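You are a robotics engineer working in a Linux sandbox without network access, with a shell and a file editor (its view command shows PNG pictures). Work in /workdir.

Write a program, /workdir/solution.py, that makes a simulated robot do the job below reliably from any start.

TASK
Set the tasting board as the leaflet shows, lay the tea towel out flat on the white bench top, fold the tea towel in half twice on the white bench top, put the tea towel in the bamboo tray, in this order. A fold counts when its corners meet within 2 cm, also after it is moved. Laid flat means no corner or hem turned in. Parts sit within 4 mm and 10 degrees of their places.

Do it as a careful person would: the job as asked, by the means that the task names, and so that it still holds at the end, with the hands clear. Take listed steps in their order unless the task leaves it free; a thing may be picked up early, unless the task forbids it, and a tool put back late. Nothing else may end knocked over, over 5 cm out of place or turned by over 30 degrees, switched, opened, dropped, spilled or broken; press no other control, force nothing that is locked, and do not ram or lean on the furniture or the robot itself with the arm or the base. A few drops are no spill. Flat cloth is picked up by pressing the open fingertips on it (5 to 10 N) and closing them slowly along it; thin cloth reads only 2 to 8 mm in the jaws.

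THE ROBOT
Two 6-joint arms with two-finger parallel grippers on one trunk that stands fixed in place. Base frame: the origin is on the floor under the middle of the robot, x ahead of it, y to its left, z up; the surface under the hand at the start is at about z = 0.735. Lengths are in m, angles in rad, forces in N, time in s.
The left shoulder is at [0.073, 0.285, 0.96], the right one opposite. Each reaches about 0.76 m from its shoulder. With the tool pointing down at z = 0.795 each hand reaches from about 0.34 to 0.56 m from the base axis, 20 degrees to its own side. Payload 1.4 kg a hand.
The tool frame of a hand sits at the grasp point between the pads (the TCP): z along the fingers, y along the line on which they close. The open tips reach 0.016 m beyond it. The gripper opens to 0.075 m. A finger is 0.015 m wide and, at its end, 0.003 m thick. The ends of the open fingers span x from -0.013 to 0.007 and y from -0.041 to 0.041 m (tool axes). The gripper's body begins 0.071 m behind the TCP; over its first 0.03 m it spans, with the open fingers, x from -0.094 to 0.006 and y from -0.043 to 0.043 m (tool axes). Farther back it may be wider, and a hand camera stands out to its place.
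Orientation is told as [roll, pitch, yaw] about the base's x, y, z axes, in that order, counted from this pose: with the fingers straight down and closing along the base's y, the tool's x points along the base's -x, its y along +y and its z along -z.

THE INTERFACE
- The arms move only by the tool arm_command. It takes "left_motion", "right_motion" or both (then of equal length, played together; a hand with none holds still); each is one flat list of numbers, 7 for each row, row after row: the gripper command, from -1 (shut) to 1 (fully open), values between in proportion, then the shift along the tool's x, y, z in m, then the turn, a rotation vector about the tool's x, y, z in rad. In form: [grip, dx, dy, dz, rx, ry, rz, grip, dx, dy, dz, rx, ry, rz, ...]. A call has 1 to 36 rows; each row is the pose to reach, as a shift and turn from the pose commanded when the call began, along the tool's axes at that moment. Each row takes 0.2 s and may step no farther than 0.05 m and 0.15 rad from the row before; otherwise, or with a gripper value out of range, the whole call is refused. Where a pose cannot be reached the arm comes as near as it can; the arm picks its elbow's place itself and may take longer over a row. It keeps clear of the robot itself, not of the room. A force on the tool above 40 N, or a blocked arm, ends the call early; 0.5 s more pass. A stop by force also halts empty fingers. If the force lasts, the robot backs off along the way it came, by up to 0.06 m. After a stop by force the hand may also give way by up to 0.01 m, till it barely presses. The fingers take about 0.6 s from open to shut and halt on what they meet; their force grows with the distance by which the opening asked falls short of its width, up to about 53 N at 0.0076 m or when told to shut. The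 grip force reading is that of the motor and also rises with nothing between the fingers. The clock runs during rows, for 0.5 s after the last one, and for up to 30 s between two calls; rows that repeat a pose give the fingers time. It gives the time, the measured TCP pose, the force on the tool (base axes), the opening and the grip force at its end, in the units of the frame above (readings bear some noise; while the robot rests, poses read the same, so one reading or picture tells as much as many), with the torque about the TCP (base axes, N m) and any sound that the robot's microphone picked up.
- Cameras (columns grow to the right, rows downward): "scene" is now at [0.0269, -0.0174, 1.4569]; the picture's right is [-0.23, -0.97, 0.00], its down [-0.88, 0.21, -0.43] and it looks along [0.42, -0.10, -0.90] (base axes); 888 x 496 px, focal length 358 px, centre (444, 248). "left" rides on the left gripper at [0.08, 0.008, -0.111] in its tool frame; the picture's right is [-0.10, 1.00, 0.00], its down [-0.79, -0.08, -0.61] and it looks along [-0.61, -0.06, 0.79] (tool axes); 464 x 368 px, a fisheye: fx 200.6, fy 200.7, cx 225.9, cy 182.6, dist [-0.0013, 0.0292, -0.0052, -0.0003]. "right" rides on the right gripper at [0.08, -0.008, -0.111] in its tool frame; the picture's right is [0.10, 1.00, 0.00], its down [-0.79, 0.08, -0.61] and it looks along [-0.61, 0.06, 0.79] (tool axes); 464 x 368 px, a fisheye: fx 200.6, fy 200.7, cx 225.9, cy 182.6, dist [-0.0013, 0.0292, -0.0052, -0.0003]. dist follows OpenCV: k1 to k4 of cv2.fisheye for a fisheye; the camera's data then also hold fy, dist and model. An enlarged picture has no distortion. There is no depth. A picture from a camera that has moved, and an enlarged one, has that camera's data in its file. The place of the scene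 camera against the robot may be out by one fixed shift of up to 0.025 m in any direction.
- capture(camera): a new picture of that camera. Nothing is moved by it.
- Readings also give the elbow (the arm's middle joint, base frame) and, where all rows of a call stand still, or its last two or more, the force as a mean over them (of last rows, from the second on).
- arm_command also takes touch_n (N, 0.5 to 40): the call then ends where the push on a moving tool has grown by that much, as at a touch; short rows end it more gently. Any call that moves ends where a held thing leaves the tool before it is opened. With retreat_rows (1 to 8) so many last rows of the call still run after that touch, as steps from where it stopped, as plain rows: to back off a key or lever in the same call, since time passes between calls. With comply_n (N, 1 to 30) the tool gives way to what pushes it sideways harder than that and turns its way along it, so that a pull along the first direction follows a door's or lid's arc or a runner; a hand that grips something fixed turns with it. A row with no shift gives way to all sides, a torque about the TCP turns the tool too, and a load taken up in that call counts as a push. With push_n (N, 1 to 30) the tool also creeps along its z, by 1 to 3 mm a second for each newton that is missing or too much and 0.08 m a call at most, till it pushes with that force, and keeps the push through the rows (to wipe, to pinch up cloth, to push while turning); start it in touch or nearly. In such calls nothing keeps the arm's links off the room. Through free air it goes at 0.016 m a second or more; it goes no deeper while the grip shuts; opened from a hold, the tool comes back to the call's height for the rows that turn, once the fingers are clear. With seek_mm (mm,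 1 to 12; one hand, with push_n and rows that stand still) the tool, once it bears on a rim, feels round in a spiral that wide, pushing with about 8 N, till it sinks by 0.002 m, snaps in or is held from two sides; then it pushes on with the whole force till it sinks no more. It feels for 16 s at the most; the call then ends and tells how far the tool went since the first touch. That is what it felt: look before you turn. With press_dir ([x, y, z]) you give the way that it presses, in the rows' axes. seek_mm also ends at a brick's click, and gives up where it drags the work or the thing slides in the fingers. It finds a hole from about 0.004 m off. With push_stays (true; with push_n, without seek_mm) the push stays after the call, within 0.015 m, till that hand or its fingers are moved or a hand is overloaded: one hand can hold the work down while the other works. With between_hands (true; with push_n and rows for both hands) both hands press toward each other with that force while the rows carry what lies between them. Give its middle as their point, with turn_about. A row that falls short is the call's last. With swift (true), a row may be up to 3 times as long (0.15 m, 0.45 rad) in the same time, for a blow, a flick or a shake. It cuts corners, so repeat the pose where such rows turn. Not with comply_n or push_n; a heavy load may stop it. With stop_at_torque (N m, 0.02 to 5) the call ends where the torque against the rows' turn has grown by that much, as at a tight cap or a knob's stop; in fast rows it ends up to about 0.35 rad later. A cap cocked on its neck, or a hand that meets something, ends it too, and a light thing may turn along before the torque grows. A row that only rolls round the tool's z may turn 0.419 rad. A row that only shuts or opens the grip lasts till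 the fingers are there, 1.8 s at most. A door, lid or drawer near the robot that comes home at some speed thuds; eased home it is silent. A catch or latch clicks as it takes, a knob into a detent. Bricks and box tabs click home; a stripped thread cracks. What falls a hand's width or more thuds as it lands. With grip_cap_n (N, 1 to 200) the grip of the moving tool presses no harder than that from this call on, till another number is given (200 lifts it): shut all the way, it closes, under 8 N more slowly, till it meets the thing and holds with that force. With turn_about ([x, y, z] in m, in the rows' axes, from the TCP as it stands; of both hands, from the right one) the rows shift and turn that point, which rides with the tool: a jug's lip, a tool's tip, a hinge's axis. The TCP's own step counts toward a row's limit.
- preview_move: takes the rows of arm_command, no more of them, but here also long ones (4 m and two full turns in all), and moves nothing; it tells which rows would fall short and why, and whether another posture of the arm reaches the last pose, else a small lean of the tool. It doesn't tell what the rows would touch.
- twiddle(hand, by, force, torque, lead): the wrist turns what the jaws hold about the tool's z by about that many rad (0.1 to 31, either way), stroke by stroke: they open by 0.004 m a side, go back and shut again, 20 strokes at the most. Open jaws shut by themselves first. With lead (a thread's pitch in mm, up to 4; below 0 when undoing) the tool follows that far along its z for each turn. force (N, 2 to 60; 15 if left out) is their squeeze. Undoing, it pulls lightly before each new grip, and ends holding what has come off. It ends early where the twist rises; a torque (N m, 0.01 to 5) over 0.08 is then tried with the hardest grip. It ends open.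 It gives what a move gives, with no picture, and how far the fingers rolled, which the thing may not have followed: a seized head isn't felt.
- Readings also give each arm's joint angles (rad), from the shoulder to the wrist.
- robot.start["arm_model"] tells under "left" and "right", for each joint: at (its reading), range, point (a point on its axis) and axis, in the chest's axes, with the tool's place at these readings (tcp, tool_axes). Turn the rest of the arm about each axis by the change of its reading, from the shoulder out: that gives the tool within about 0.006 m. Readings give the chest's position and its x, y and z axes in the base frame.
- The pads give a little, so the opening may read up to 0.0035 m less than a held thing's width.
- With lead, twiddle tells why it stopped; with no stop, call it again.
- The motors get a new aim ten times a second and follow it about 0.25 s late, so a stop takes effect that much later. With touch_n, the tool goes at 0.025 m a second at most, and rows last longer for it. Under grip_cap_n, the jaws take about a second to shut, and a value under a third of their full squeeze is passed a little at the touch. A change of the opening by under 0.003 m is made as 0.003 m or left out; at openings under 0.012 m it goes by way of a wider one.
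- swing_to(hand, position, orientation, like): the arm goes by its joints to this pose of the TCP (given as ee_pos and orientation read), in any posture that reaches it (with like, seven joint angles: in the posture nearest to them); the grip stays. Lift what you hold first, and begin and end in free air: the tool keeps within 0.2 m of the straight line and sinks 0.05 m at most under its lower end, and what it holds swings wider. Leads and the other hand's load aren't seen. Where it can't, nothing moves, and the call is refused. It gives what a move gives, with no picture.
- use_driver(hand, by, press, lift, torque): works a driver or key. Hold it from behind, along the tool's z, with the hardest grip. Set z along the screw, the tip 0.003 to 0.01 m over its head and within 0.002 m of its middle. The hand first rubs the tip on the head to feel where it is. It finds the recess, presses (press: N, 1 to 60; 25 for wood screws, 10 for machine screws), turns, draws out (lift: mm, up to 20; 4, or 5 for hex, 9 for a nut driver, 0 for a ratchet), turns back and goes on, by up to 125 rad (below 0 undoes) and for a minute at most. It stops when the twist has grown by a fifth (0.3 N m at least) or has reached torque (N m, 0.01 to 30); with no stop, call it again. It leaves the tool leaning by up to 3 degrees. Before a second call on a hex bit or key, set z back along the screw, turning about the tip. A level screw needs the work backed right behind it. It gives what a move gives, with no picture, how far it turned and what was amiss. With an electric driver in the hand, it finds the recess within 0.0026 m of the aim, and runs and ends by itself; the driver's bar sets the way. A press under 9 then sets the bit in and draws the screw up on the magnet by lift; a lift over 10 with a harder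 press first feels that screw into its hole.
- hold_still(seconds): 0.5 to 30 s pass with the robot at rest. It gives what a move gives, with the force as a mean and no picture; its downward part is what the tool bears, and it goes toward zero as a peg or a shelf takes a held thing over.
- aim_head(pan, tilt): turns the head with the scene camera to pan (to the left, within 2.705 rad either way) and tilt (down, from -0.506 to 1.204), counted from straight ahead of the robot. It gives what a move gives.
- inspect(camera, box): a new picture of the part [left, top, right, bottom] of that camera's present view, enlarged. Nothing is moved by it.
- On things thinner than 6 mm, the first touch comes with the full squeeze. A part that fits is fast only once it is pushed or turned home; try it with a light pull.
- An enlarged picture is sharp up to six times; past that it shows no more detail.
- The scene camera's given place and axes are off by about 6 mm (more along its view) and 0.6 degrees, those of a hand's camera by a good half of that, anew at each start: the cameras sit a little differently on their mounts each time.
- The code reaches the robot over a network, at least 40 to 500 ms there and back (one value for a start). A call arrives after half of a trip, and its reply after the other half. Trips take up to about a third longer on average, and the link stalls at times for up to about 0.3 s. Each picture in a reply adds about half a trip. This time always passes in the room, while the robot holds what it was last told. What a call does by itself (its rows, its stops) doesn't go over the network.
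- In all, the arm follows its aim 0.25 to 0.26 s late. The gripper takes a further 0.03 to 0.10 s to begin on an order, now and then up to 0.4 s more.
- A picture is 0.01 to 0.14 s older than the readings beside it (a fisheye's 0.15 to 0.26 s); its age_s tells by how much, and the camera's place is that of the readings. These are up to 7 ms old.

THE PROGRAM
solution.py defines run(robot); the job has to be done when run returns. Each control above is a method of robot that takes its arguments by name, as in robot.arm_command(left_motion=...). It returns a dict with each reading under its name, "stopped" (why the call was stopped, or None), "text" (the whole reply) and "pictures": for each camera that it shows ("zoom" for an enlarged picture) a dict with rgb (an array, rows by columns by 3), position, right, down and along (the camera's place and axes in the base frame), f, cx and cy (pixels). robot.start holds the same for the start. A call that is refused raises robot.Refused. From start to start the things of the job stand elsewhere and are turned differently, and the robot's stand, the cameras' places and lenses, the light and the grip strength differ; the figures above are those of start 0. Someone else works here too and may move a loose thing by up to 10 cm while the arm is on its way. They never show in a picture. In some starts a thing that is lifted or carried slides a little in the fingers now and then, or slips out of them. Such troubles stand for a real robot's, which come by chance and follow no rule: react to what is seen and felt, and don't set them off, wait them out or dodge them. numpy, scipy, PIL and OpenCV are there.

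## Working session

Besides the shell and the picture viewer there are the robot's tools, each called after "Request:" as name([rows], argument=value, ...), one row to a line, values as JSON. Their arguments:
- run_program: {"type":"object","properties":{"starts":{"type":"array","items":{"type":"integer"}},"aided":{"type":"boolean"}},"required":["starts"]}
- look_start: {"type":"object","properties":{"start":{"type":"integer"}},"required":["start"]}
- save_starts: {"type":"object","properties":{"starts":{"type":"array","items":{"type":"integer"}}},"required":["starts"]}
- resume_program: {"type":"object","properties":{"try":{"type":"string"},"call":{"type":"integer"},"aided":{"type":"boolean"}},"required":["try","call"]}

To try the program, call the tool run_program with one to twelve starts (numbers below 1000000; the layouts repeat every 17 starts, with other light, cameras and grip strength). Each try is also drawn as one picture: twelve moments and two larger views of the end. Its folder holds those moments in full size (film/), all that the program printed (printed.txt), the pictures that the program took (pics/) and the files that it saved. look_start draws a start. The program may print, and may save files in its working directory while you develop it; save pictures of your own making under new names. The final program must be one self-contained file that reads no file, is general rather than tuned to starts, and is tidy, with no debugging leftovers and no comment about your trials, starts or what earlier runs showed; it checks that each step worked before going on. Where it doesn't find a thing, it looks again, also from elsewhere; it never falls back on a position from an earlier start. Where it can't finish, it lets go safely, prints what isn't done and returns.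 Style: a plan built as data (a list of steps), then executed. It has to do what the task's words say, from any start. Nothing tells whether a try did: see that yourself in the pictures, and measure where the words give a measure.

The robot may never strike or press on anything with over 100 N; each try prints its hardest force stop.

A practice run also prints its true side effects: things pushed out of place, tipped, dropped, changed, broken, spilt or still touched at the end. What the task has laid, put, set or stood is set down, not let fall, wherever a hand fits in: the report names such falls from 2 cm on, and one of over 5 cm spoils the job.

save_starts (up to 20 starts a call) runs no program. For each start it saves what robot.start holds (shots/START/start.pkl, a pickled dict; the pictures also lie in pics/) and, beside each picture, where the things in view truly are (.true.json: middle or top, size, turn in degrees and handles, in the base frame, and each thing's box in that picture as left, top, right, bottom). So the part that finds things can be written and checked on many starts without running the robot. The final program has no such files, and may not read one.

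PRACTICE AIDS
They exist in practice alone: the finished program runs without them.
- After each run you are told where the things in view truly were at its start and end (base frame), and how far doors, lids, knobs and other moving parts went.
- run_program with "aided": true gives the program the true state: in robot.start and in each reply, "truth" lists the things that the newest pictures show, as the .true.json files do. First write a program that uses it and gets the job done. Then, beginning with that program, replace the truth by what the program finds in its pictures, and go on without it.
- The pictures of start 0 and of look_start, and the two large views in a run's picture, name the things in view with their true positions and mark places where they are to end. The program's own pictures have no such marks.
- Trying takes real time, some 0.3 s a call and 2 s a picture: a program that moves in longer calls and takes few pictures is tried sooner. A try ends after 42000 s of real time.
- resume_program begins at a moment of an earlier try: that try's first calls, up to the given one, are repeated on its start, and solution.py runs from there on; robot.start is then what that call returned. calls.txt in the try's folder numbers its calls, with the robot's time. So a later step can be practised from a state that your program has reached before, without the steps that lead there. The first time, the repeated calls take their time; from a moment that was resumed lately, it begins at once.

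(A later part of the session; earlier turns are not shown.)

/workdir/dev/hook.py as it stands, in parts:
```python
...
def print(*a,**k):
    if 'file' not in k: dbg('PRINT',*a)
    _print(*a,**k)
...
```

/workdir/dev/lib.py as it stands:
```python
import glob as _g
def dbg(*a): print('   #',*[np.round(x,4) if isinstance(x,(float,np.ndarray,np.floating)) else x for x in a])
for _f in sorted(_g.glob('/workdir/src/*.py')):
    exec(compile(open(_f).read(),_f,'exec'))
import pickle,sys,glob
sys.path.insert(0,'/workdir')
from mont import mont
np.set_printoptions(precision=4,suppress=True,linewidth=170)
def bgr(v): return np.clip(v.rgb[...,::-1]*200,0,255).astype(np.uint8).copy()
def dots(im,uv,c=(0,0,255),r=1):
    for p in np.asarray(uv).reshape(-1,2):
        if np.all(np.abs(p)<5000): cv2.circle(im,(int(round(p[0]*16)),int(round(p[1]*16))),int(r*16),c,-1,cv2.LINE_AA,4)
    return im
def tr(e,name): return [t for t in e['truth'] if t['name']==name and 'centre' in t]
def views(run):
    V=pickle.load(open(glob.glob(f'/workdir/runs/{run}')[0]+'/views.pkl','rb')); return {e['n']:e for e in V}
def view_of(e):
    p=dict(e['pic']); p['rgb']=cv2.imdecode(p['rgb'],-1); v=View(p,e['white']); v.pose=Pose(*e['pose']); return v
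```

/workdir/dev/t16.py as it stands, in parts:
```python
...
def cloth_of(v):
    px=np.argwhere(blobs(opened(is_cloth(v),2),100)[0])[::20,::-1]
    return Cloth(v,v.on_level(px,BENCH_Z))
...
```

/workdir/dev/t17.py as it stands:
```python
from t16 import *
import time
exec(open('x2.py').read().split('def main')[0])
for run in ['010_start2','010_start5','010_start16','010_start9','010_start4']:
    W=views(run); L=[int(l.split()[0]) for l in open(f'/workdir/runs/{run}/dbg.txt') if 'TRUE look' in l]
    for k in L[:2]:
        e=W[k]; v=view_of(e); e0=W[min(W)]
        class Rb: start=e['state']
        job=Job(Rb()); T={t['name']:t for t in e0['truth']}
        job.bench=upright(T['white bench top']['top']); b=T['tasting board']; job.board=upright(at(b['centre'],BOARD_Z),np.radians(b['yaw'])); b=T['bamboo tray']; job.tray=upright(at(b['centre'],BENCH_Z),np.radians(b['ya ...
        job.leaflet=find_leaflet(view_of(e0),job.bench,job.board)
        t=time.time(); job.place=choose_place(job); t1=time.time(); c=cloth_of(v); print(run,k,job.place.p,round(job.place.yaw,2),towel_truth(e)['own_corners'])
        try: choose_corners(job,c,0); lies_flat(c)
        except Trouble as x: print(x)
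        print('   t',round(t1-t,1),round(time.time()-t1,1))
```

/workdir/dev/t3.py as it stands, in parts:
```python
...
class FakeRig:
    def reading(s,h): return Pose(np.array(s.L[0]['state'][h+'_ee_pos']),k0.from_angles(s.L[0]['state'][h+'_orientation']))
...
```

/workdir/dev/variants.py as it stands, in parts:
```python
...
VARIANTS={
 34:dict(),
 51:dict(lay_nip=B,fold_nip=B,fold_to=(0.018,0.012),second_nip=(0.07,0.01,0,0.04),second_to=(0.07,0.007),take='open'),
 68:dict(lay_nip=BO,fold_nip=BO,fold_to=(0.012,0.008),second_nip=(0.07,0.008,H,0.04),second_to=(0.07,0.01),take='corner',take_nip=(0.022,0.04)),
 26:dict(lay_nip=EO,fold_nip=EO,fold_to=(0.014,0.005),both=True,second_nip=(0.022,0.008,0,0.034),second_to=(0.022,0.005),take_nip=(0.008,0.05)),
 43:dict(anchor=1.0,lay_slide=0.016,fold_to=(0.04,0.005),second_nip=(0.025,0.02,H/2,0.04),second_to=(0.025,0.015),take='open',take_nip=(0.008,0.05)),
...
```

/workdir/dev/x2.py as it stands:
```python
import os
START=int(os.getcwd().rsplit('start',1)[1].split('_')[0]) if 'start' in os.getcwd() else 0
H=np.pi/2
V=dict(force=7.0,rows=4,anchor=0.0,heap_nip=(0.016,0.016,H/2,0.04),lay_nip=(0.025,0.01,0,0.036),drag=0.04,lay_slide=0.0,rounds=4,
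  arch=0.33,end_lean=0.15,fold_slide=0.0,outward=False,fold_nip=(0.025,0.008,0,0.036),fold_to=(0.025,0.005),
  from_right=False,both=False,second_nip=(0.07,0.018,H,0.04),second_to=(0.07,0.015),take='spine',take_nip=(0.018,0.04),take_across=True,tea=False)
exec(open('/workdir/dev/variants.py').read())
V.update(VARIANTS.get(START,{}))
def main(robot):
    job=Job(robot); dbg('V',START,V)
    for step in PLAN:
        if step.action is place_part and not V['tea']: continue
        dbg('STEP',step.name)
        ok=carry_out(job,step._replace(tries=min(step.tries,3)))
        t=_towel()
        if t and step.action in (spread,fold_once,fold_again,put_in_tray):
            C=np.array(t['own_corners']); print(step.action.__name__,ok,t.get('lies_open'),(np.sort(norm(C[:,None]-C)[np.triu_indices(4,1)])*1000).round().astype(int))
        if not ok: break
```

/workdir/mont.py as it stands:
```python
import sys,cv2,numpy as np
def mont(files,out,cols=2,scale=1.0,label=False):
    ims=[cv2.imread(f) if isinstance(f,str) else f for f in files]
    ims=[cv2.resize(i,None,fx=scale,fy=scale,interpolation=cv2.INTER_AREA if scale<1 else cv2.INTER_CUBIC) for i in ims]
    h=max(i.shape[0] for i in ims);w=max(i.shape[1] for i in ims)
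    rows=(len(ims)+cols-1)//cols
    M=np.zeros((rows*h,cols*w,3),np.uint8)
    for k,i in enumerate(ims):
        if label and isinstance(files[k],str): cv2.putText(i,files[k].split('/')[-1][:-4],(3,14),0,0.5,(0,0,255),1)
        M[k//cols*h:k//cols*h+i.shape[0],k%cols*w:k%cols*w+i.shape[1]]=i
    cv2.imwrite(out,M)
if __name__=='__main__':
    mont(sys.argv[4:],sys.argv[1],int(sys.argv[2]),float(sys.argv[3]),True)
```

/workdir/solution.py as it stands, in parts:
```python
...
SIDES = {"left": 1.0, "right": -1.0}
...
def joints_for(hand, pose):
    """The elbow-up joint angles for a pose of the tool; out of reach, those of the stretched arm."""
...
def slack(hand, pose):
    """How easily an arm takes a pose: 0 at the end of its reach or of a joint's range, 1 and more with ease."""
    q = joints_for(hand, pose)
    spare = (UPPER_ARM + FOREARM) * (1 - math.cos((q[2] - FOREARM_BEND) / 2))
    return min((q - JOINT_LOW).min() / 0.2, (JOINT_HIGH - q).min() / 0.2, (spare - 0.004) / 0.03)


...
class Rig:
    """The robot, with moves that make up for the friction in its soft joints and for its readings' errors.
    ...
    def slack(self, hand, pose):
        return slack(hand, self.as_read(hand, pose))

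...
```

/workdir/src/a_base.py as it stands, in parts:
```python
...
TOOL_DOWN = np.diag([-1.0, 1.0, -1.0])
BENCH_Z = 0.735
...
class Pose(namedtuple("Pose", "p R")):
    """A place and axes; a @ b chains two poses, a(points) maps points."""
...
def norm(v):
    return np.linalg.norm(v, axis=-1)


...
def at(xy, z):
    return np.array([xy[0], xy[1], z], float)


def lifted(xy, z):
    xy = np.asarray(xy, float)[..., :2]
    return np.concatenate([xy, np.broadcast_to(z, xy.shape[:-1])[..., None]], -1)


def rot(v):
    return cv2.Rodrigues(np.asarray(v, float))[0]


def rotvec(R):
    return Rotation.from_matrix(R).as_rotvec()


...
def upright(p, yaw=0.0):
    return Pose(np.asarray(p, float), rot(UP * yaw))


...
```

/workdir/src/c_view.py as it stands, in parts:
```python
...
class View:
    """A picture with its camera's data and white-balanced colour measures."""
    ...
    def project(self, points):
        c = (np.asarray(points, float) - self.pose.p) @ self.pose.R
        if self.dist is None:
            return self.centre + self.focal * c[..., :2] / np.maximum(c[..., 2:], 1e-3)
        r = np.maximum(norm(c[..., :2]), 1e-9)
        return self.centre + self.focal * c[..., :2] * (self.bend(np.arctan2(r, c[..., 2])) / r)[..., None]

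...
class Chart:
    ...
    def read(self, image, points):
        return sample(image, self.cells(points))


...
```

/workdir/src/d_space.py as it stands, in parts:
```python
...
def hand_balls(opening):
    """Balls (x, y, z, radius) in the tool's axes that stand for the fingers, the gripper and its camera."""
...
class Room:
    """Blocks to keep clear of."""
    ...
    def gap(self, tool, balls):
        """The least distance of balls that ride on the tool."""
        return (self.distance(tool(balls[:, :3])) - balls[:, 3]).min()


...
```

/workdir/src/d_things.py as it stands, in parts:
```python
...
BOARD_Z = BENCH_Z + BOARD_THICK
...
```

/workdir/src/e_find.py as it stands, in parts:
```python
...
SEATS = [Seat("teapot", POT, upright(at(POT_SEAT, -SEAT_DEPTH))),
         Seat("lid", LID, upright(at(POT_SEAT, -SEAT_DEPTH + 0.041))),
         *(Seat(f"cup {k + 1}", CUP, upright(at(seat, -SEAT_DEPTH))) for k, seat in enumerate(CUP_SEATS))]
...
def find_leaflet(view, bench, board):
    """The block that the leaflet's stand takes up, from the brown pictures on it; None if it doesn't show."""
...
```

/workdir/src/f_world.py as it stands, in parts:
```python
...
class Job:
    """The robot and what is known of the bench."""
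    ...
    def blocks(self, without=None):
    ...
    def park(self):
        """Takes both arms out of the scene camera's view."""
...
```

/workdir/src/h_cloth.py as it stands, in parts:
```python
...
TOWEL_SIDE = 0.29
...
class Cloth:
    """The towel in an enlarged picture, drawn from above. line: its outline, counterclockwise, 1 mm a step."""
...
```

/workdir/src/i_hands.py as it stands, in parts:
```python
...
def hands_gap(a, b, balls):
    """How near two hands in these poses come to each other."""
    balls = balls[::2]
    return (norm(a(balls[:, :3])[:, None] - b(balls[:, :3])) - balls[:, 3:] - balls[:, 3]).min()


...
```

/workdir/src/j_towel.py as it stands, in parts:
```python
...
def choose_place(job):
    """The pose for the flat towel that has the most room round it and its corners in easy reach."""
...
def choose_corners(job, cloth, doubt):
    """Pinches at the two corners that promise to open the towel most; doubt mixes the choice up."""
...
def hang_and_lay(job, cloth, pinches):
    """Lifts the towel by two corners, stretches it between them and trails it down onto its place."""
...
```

```bash
cd /workdir/dev; sed -i "s/T={t\['name'\]:t for t in e0\['truth'\]}/T={t['name']:t for t in e0['truth'][::-1]}/" t17.py; python3 t17.py | cut -c1-200; wc -l ../solution.py ../src/*.py | tail -14
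```

```text
  2156 ../solution.py
   108 ../src/a_base.py
   251 ../src/b_arm.py
   267 ../src/c_view.py
    95 ../src/d_space.py
   117 ../src/d_things.py
   179 ../src/e_find.py
   187 ../src/f_world.py
   285 ../src/g_tea.py
   105 ../src/h_cloth.py
   169 ../src/i_hands.py
   251 ../src/j_towel.py
    62 ../src/z_plan.py
  4232 totalTraceback (most recent call last):
  File "/workdir/dev/t17.py", line 10, in <module>
    job.bench=upright(T['white bench top']['top']); b=T['tasting board']; job.board=upright(at(b['centre'],BOARD_Z),np.radians(b['yaw'])); b=T['bamboo tray']; job.tray=upright(at(b['centre'],BENCH_Z),np.radians(b['yaw']))
                                                                                                                                                                                   ~^^^^^^^^^^
KeyError: 'centre'
```

```bash
cd /workdir/dev; sed -i "s/for t in e0\['truth'\]\[::-1\]}/for t in e0['truth'] if 'centre' in t or 'top' in t}/" t17.py; python3 - <<'E'
from lib import *
W=views('010_start2'); print([ (t['name'],list(t)) for t in W[min(W)]['truth'] if 'tray' in t['name'] or 'goal' in t['name']], [t for t in W[min(W)]['truth'] if 'tray' in t['name']])
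E
```

```text
[('bamboo tray', ['name', 'top', 'size', 'yaw'])] [{'name': 'bamboo tray', 'top': [0.46, 0.325, 0.739], 'size': [0.2, 0.2], 'yaw': -90.0}]
```

```bash
cd /workdir/dev; sed -i "s/b=T\['bamboo tray'\]; job.tray=upright(at(b\['centre'\],BENCH_Z)/b=T['bamboo tray']; job.tray=upright(at(b['top'],BENCH_Z)/" t17.py; python3 t17.py | cut -c1-200
```

```text
010_start2 292 [ 0.45  -0.005  0.735] 0.0 [[0.49, 0.129, 0.736], [0.442, 0.027, 0.736], [0.551, -0.079, 0.736], [0.539, 0.075, 0.736]]Traceback (most recent call last):
  File "/workdir/dev/t17.py", line 13, in <module>
    try: choose_corners(job,c,0); lies_flat(c)
         ~~~~~~~~~~~~~~^^^^^^^^^
  File "/workdir/src/j_towel.py", line 56, in choose_corners
    nips = [corner_nip(a.point, a.ahead, a.back, V["lay_nip"] if clean else V["heap_nip"]),
                                                                            ^
NameError: name 'V' is not defined
```

```bash
cd /workdir/dev; cat > mock.py <<'E'
"""kinematic dry run of the towel steps on synthetic towels"""
import lib
from t16 import *
import json,time
exec(open('x2.py').read().split('def main')[0]); lib.V=V; V0=dict(V)
class Robot:
    class Refused(Exception): pass
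    def __init__(s,st):
        s.start={k:v for k,v in st.items() if k!='pictures'}; s.st=dict(s.start); s.worst=9; s.rows=0; s.gap=1; s.room=None; s.clear=1
        s.P={h:Rig(s).reading(h) for h in SIDES}
    def arm_command(s,**k):
        rows={}
        for h in SIDES:
            if h+'_motion' not in k: continue
            R=np.reshape(k[h+'_motion'],(-1,7)); assert len(R)<=36; P0=s.P[h]; last=P0; rows[h]=[]
            for r in R:
                P=P0@Pose(r[1:4],rot(r[4:])); assert norm(P.p-last.p)<0.0501 and norm(rotvec(last.R.T@P.R))<0.1501; last=P; rows[h].append(P)
                s.worst=min(s.worst,slack(h,P)); 
                if s.room: s.clear=min(s.clear,s.room.gap(P,hand_balls(0.03)))
            s.P[h]=P; s.st[h+'_ee_pos']=P.p; s.st[h+'_orientation']=Rotation.from_matrix(P.R@TOOL_DOWN).as_euler('xyz'); s.st[h+'_gripper_width']=max((r[0]+1)/2*.075,0.002)
            s.st[h+'_joint angles']=np.insert(joints_for(h,P),2,0)
        s.rows+=len(R)
        for i in range(0,len(R),2): s.gap=min(s.gap,hands_gap(*[rows[h][i] if h in rows else s.P[h] for h in SIDES],hand_balls(0.02)))
        return dict(s.st,stopped=None,text='')
def synth(poly):
    mid=np.mean(poly,0); pic=dict(position=[*mid,1.5],right=[0,-1,0],down=[-1,0,0],along=[0,0,-1],f=900,cx=300,cy=300,rgb=np.full((600,600,3),200,np.uint8))
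    v=View(pic,np.full(3,200.)); cv2.fillPoly(pic['rgb'],[np.round(v.project(lifted(poly,BENCH_Z))).astype(np.int32)],(70,140,138)); return Cloth(View(pic,np.full(3,200.)),lifted(poly,BENCH_Z))
def setup(s):
    st=pickle.load(open(f'/workdir/shots/{s}/start.pkl','rb')); rb=Robot(st); job=Job(rb)
    T={t['name']:t for t in json.load(open(glob.glob(f'/workdir/shots/{s}/pics/*scene*.true.json')[0]))['things']}
    b=T['white bench top']; job.bench=upright(b['top'],np.radians(b['yaw']+90)); b=T['tasting board']; job.board=upright(at(b['centre'],BOARD_Z),np.radians(b['yaw']))
    job.tray=upright(at(job.bench([-0.16,0.335,0]),BENCH_Z),job.bench.yaw); job.placed={x.name:x.place for x in SEATS}
    job.leaflet=find_leaflet(View(st['pictures']['scene']),job.bench,job.board); job.sighted=set(SIDES); job.survey=job.park; job.hand_view=lambda h:None
    rb.room=Room(job.blocks()); return rb,job
lib.sight_cloth=lambda *a:None
def trial(name,rb,f,*a):
    rb.worst,rb.gap,rb.clear,rb.rows=9,1,1,0; t=time.time()
    try: f(*a); r=''
    except Trouble as x: r=str(x)
    print(f'{name}[slack {rb.worst:.2f} gap {rb.gap*1e3:.0f} clear {rb.clear*1e3:.0f} {r}]',end=' ')
if __name__=='__main__':
    lib.dbg=lambda *a:None
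    W=views('010_start2'); heap=cloth_of(view_of(W[292]))
    for s in [int(a) for a in sys.argv[1:]]:
        V.clear(); V.update(V0); V.update(VARIANTS.get(s,{})); rb,job=setup(s%17); job.park(); job.place=P=choose_place(job); print(s,P.p[:2],round(P.yaw,1),end=' ')
        h=TOWEL_SIDE/2; rect=lambda x0,x1,y0,y1:P(lifted([[x0,y0],[x1,y0],[x1,y1],[x0,y1]],0))[:,:2]
        def lay(c): job.park(); hang_and_lay(job,c,choose_corners(job,c,0))
        if s%17!=8: trial('heap',rb,lay,heap)
        trial('far',rb,lay,synth(P(lifted([[-.1,-.12],[.11,-.15],[.16,.135],[-.13,.17],[-.13,0]],0))[:,:2]))
        def seq(*cs):
            it=iter(cs); lib.look_at_towel=lambda job,l=1:(job.park(),next(it))[1]
        half=rect(0,h,-h,h) if V['outward'] else rect(-h,0,-h,h); q=[0,h] if V['outward'] else [-h,0]; quarter=rect(*q,0,h) if V['from_right'] else rect(*q,-h,0)
        seq(synth(rect(-h,h,-h,h)),synth(half)); trial('f1',rb,fold_once,job)
        if job.folds: seq(synth(half),synth(quarter)); trial('f2',rb,fold_again,job)
        if len(job.folds)==2: seq(synth(quarter),synth(quarter)); trial('tray',rb,put_in_tray,job)
        print()
E
time python3 mock.py 34 51 68 26 43 60 12 29 21 23 39 37
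```

```text
34 [ 0.43  -0.095] 0.1 heap[slack 0.40 gap 33 clear -22 ] far[slack 0.22 gap 139 clear -39 ] f1[slack -0.72 gap 124 clear -106 ] f2[slack -0.29 gap 524 clear -87 ] tray[slack 9.00 gap 1000 clear 1000 the folded towel is out of reach] 
51 [ 0.43  -0.095] 0.1 heap[slack 0.40 gap 33 clear -22 ] far[slack 0.57 gap 107 clear -77 ] f1[slack -0.57 gap 92 clear -98 ] f2[slack -0.67 gap 392 clear -121 ] tray[slack 9.00 gap 1000 clear 1000 the folded towel is out of reach] 
68 [ 0.43  -0.095] 0.1 heap[slack 0.40 gap 33 clear -22 ] far[slack 0.38 gap 123 clear -74 ] f1[slack -0.58 gap 102 clear -101 ] f2[slack -0.43 gap 513 clear -88 ] tray[slack 9.00 gap 1000 clear 1000 the folded towel is out of reach] 
26 [ 0.42 -0.05] 0.0 heap[slack 0.40 gap 33 clear -24 ] far[slack 0.50 gap 169 clear -47 ] f1[slack -0.53 gap 140 clear -101 ] f2[slack 9.00 gap 1000 clear 1000 the towel's end is out of reach] 
43 [ 0.42 -0.05] 0.0 heap[slack 0.40 gap 10 clear -28 ] far[slack 0.49 gap 116 clear -42 ] f1[slack -0.72 gap 90 clear -106 ] f2[slack 0.49 gap 446 clear -46 ] tray[slack 9.00 gap 1000 clear 1000 the folded towel is out of reach] 
60 [ 0.42 -0.05] 0.0 heap[slack 0.40 gap 33 clear -27 ] far[slack 0.14 gap 94 clear -72 ] f1[slack 0.08 gap 86 clear -102 ] f2[slack 0.25 gap 468 clear -71 ] tray[slack 0.35 gap 513 clear -156 ] 
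12 [ 0.42 -0.05] 0.0 heap[slack 0.40 gap 33 clear -29 ] far[slack 0.51 gap 144 clear -33 ] f1[slack 0.59 gap 80 clear -79 ] f2[slack -0.53 gap 554 clear -90 ] tray[slack 9.00 gap 1000 clear 1000 the folded towel is out of reach] 
29 [ 0.42 -0.05] 0.0 heap[slack 0.40 gap 33 clear -29 ] far[slack 0.62 gap 123 clear -66 ] f1[slack 0.59 gap 80 clear -76 ] f2[slack 9.00 gap 1000 clear 1000 the towel's end is out of reach] 
21 [0.43 0.01] 0.0 heap[slack 0.40 gap 33 clear -34 ] far[slack 0.50 gap 101 clear -75 ] f1[slack 0.04 gap 135 clear -100 ] f2[slack -0.89 gap 431 clear -108 ] tray[slack 9.00 gap 1000 clear 1000 the folded towel is out of reach] 
23 [ 0.45 -0.02] 0.0 heap[slack 0.40 gap 33 clear -36 ] far[slack 0.27 gap 164 clear -78 ] f1[slack -0.80 gap 96 clear -93 ] f2[slack -0.63 gap 476 clear -69 ] tray[slack -1.45 gap 527 clear -147 ] 
39 [0.4 0.1] 0.0 heap[slack 0.40 gap 35 clear -36 ] far[slack 0.34 gap 103 clear -81 ] f1[slack -0.13 gap 100 clear -72 ] f2[slack 2.23 gap 473 clear -105 ] tray[slack 0.33 gap 466 clear -136 ] 
37 [0.44  0.055] 0.0 heap[slack 0.40 gap 33 clear -18 ] far[slack 0.52 gap 134 clear -63 ] f1[slack -0.59 gap 50 clear -66 ] f2[slack 0.07 gap 470 clear -112 ] tray[slack 9.00 gap 1000 clear 1000 the folded towel is out of reach] 
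real	0m26.455s
user	0m26.351s
sys	0m0.267s
```

```bash
cd /workdir; ls; ls dev src; wc -l src/*.py; cat dev/mock.py; cat dev/x2.py; cat dev/variants.py
```

```text
dev
mont.py
pics
runs
shots
solution.py
src
start0
dev:
__pycache__
build.py
collect1.py
d7.pkl
fitk.py
hook.py
k0.py
layouts.py
lib.py
mock.py
rig0.py
show.py
t1.py
t10.py
t11.py
t12.py
t13.py
t14.py
t15.py
t16.py
t17.py
t2.py
t3.py
t4.py
t5.py
t6.py
t7.py
t8.py
t9.py
variants.py
x1.py
x2.py

src:
a_base.py
b_arm.py
c_view.py
d_space.py
d_things.py
e_find.py
f_world.py
g_tea.py
h_cloth.py
i_hands.py
j_towel.py
z_plan.py
   108 src/a_base.py
   251 src/b_arm.py
   267 src/c_view.py
    95 src/d_space.py
   117 src/d_things.py
   179 src/e_find.py
   187 src/f_world.py
   285 src/g_tea.py
   105 src/h_cloth.py
   169 src/i_hands.py
   251 src/j_towel.py
    62 src/z_plan.py
  2076 total
"""kinematic dry run of the towel steps on synthetic towels"""
import lib
from t16 import *
import json,time
exec(open('x2.py').read().split('def main')[0]); lib.V=V; V0=dict(V)
class Robot:
    class Refused(Exception): pass
    def __init__(s,st):
        s.start={k:v for k,v in st.items() if k!='pictures'}; s.st=dict(s.start); s.worst=9; s.rows=0; s.gap=1; s.room=None; s.clear=1
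        s.P={h:Rig(s).reading(h) for h in SIDES}
    def arm_command(s,**k):
        rows={}
        for h in SIDES:
            if h+'_motion' not in k: continue
            R=np.reshape(k[h+'_motion'],(-1,7)); assert len(R)<=36; P0=s.P[h]; last=P0; rows[h]=[]
            for r in R:
                P=P0@Pose(r[1:4],rot(r[4:])); assert norm(P.p-last.p)<0.0501 and norm(rotvec(last.R.T@P.R))<0.1501; last=P; rows[h].append(P)
                s.worst=min(s.worst,slack(h,P)); 
                if s.room: s.clear=min(s.clear,s.room.gap(P,hand_balls(0.03)))
            s.P[h]=P; s.st[h+'_ee_pos']=P.p; s.st[h+'_orientation']=Rotation.from_matrix(P.R@TOOL_DOWN).as_euler('xyz'); s.st[h+'_gripper_width']=max((r[0]+1)/2*.075,0.002)
            s.st[h+'_joint angles']=np.insert(joints_for(h,P),2,0)
        s.rows+=len(R)
        for i in range(0,len(R),2): s.gap=min(s.gap,hands_gap(*[rows[h][i] if h in rows else s.P[h] for h in SIDES],hand_balls(0.02)))
        return dict(s.st,stopped=None,text='')
def synth(poly):
    mid=np.mean(poly,0); pic=dict(position=[*mid,1.5],right=[0,-1,0],down=[-1,0,0],along=[0,0,-1],f=900,cx=300,cy=300,rgb=np.full((600,600,3),200,np.uint8))
    v=View(pic,np.full(3,200.)); cv2.fillPoly(pic['rgb'],[np.round(v.project(lifted(poly,BENCH_Z))).astype(np.int32)],(70,140,138)); return Cloth(View(pic,np.full(3,200.)),lifted(poly,BENCH_Z))
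def setup(s):
    st=pickle.load(open(f'/workdir/shots/{s}/start.pkl','rb')); rb=Robot(st); job=Job(rb)
    T={t['name']:t for t in json.load(open(glob.glob(f'/workdir/shots/{s}/pics/*scene*.true.json')[0]))['things']}
    b=T['white bench top']; job.bench=upright(b['top'],np.radians(b['yaw']+90)); b=T['tasting board']; job.board=upright(at(b['centre'],BOARD_Z),np.radians(b['yaw']))
    job.tray=upright(at(job.bench([-0.16,0.335,0]),BENCH_Z),job.bench.yaw); job.placed={x.name:x.place for x in SEATS}
    job.leaflet=find_leaflet(View(st['pictures']['scene']),job.bench,job.board); job.sighted=set(SIDES); job.survey=job.park; job.hand_view=lambda h:None
    rb.room=Room(job.blocks()); return rb,job
lib.sight_cloth=lambda *a:None
def trial(name,rb,f,*a):
    rb.worst,rb.gap,rb.clear,rb.rows=9,1,1,0; t=time.time()
    try: f(*a); r=''
    except Trouble as x: r=str(x)
    print(f'{name}[slack {rb.worst:.2f} gap {rb.gap*1e3:.0f} clear {rb.clear*1e3:.0f} {r}]',end=' ')
if __name__=='__main__':
    lib.dbg=lambda *a:None
    W=views('010_start2'); heap=cloth_of(view_of(W[292]))
    for s in [int(a) for a in sys.argv[1:]]:
        V.clear(); V.update(V0); V.update(VARIANTS.get(s,{})); rb,job=setup(s%17); job.park(); job.place=P=choose_place(job); print(s,P.p[:2],round(P.yaw,1),end=' ')
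        h=TOWEL_SIDE/2; rect=lambda x0,x1,y0,y1:P(lifted([[x0,y0],[x1,y0],[x1,y1],[x0,y1]],0))[:,:2]
        def lay(c): job.park(); hang_and_lay(job,c,choose_corners(job,c,0))
        if s%17!=8: trial('heap',rb,lay,heap)
        trial('far',rb,lay,synth(P(lifted([[-.1,-.12],[.11,-.15],[.16,.135],[-.13,.17],[-.13,0]],0))[:,:2]))
        def seq(*cs):
            it=iter(cs); lib.look_at_towel=lambda job,l=1:(job.park(),next(it))[1]
        half=rect(0,h,-h,h) if V['outward'] else rect(-h,0,-h,h); q=[0,h] if V['outward'] else [-h,0]; quarter=rect(*q,0,h) if V['from_right'] else rect(*q,-h,0)
        seq(synth(rect(-h,h,-h,h)),synth(half)); trial('f1',rb,fold_once,job)
        if job.folds: seq(synth(half),synth(quarter)); trial('f2',rb,fold_again,job)
        if len(job.folds)==2: seq(synth(quarter),synth(quarter)); trial('tray',rb,put_in_tray,job)
        print()
import os
START=int(os.getcwd().rsplit('start',1)[1].split('_')[0]) if 'start' in os.getcwd() else 0
H=np.pi/2
V=dict(force=7.0,rows=4,anchor=0.0,heap_nip=(0.016,0.016,H/2,0.04),lay_nip=(0.025,0.01,0,0.036),drag=0.04,lay_slide=0.0,rounds=4,
  arch=0.33,end_lean=0.15,fold_slide=0.0,outward=False,fold_nip=(0.025,0.008,0,0.036),fold_to=(0.025,0.005),
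  from_right=False,both=False,second_nip=(0.07,0.018,H,0.04),second_to=(0.07,0.015),take='spine',take_nip=(0.018,0.04),take_across=True,tea=False)
exec(open('/workdir/dev/variants.py').read())
V.update(VARIANTS.get(START,{}))
def main(robot):
    job=Job(robot); dbg('V',START,V)
    for step in PLAN:
        if step.action is place_part and not V['tea']: continue
        dbg('STEP',step.name)
        ok=carry_out(job,step._replace(tries=min(step.tries,3)))
        t=_towel()
        if t and step.action in (spread,fold_once,fold_again,put_in_tray):
            C=np.array(t['own_corners']); print(step.action.__name__,ok,t.get('lies_open'),(np.sort(norm(C[:,None]-C)[np.triu_indices(4,1)])*1000).round().astype(int))
        if not ok: break
B=(0.018,0.018,H/2,0.036); BO=(0.01,0.01,H/2,0.036); EO=(0.012,0.008,0,0.036)
VARIANTS={
 34:dict(),
 51:dict(lay_nip=B,fold_nip=B,fold_to=(0.018,0.012),second_nip=(0.07,0.01,0,0.04),second_to=(0.07,0.007),take='open'),
 68:dict(lay_nip=BO,fold_nip=BO,fold_to=(0.012,0.008),second_nip=(0.07,0.008,H,0.04),second_to=(0.07,0.01),take='corner',take_nip=(0.022,0.04)),
 26:dict(lay_nip=EO,fold_nip=EO,fold_to=(0.014,0.005),both=True,second_nip=(0.022,0.008,0,0.034),second_to=(0.022,0.005),take_nip=(0.008,0.05)),
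 43:dict(anchor=1.0,lay_slide=0.016,fold_to=(0.04,0.005),second_nip=(0.025,0.02,H/2,0.04),second_to=(0.025,0.015),take='open',take_nip=(0.008,0.05)),
 60:dict(lay_nip=B,lay_slide=0.016,fold_nip=B,fold_to=(0.018,0.02),fold_slide=0.025,from_right=True,take='open',take_across=False,take_nip=(0.012,0.05)),
 12:dict(outward=True,fold_nip=(0.01,0.022,H,0.036),fold_to=(0.01,0.02),second_nip=(0.07,0.025,H,0.04),second_to=(0.07,0.03),take='corner',take_nip=(0.012,0.05)),
 29:dict(lay_nip=BO,outward=True,fold_nip=(0.01,0.01,H,0.036),fold_to=(0.01,0.01),both=True,second_nip=BO,second_to=(0.012,0.008),take='spine',take_across=False,take_nip=(0.012,0.05)),
 21:dict(tea=True,lay_nip=B,fold_nip=(0.025,0.002,0,0.036),fold_to=(0.025,0.002),second_nip=(0.07,0.002,0,0.04),second_to=(0.07,0.002),take='open'),
 23:dict(tea=True,lay_nip=EO,fold_nip=BO,fold_to=(0.012,0.016),fold_slide=0.02,from_right=True,take='spine'),
 39:dict(tea=True,lay_nip=BO,fold_nip=B,fold_to=(0.018,0.012),end_lean=0.6,take='corner',take_nip=(0.022,0.04)),
 37:dict(tea=True,fold_nip=(0.025,0.008,0,0.036),end_lean=0.6,take='open'),
}
```

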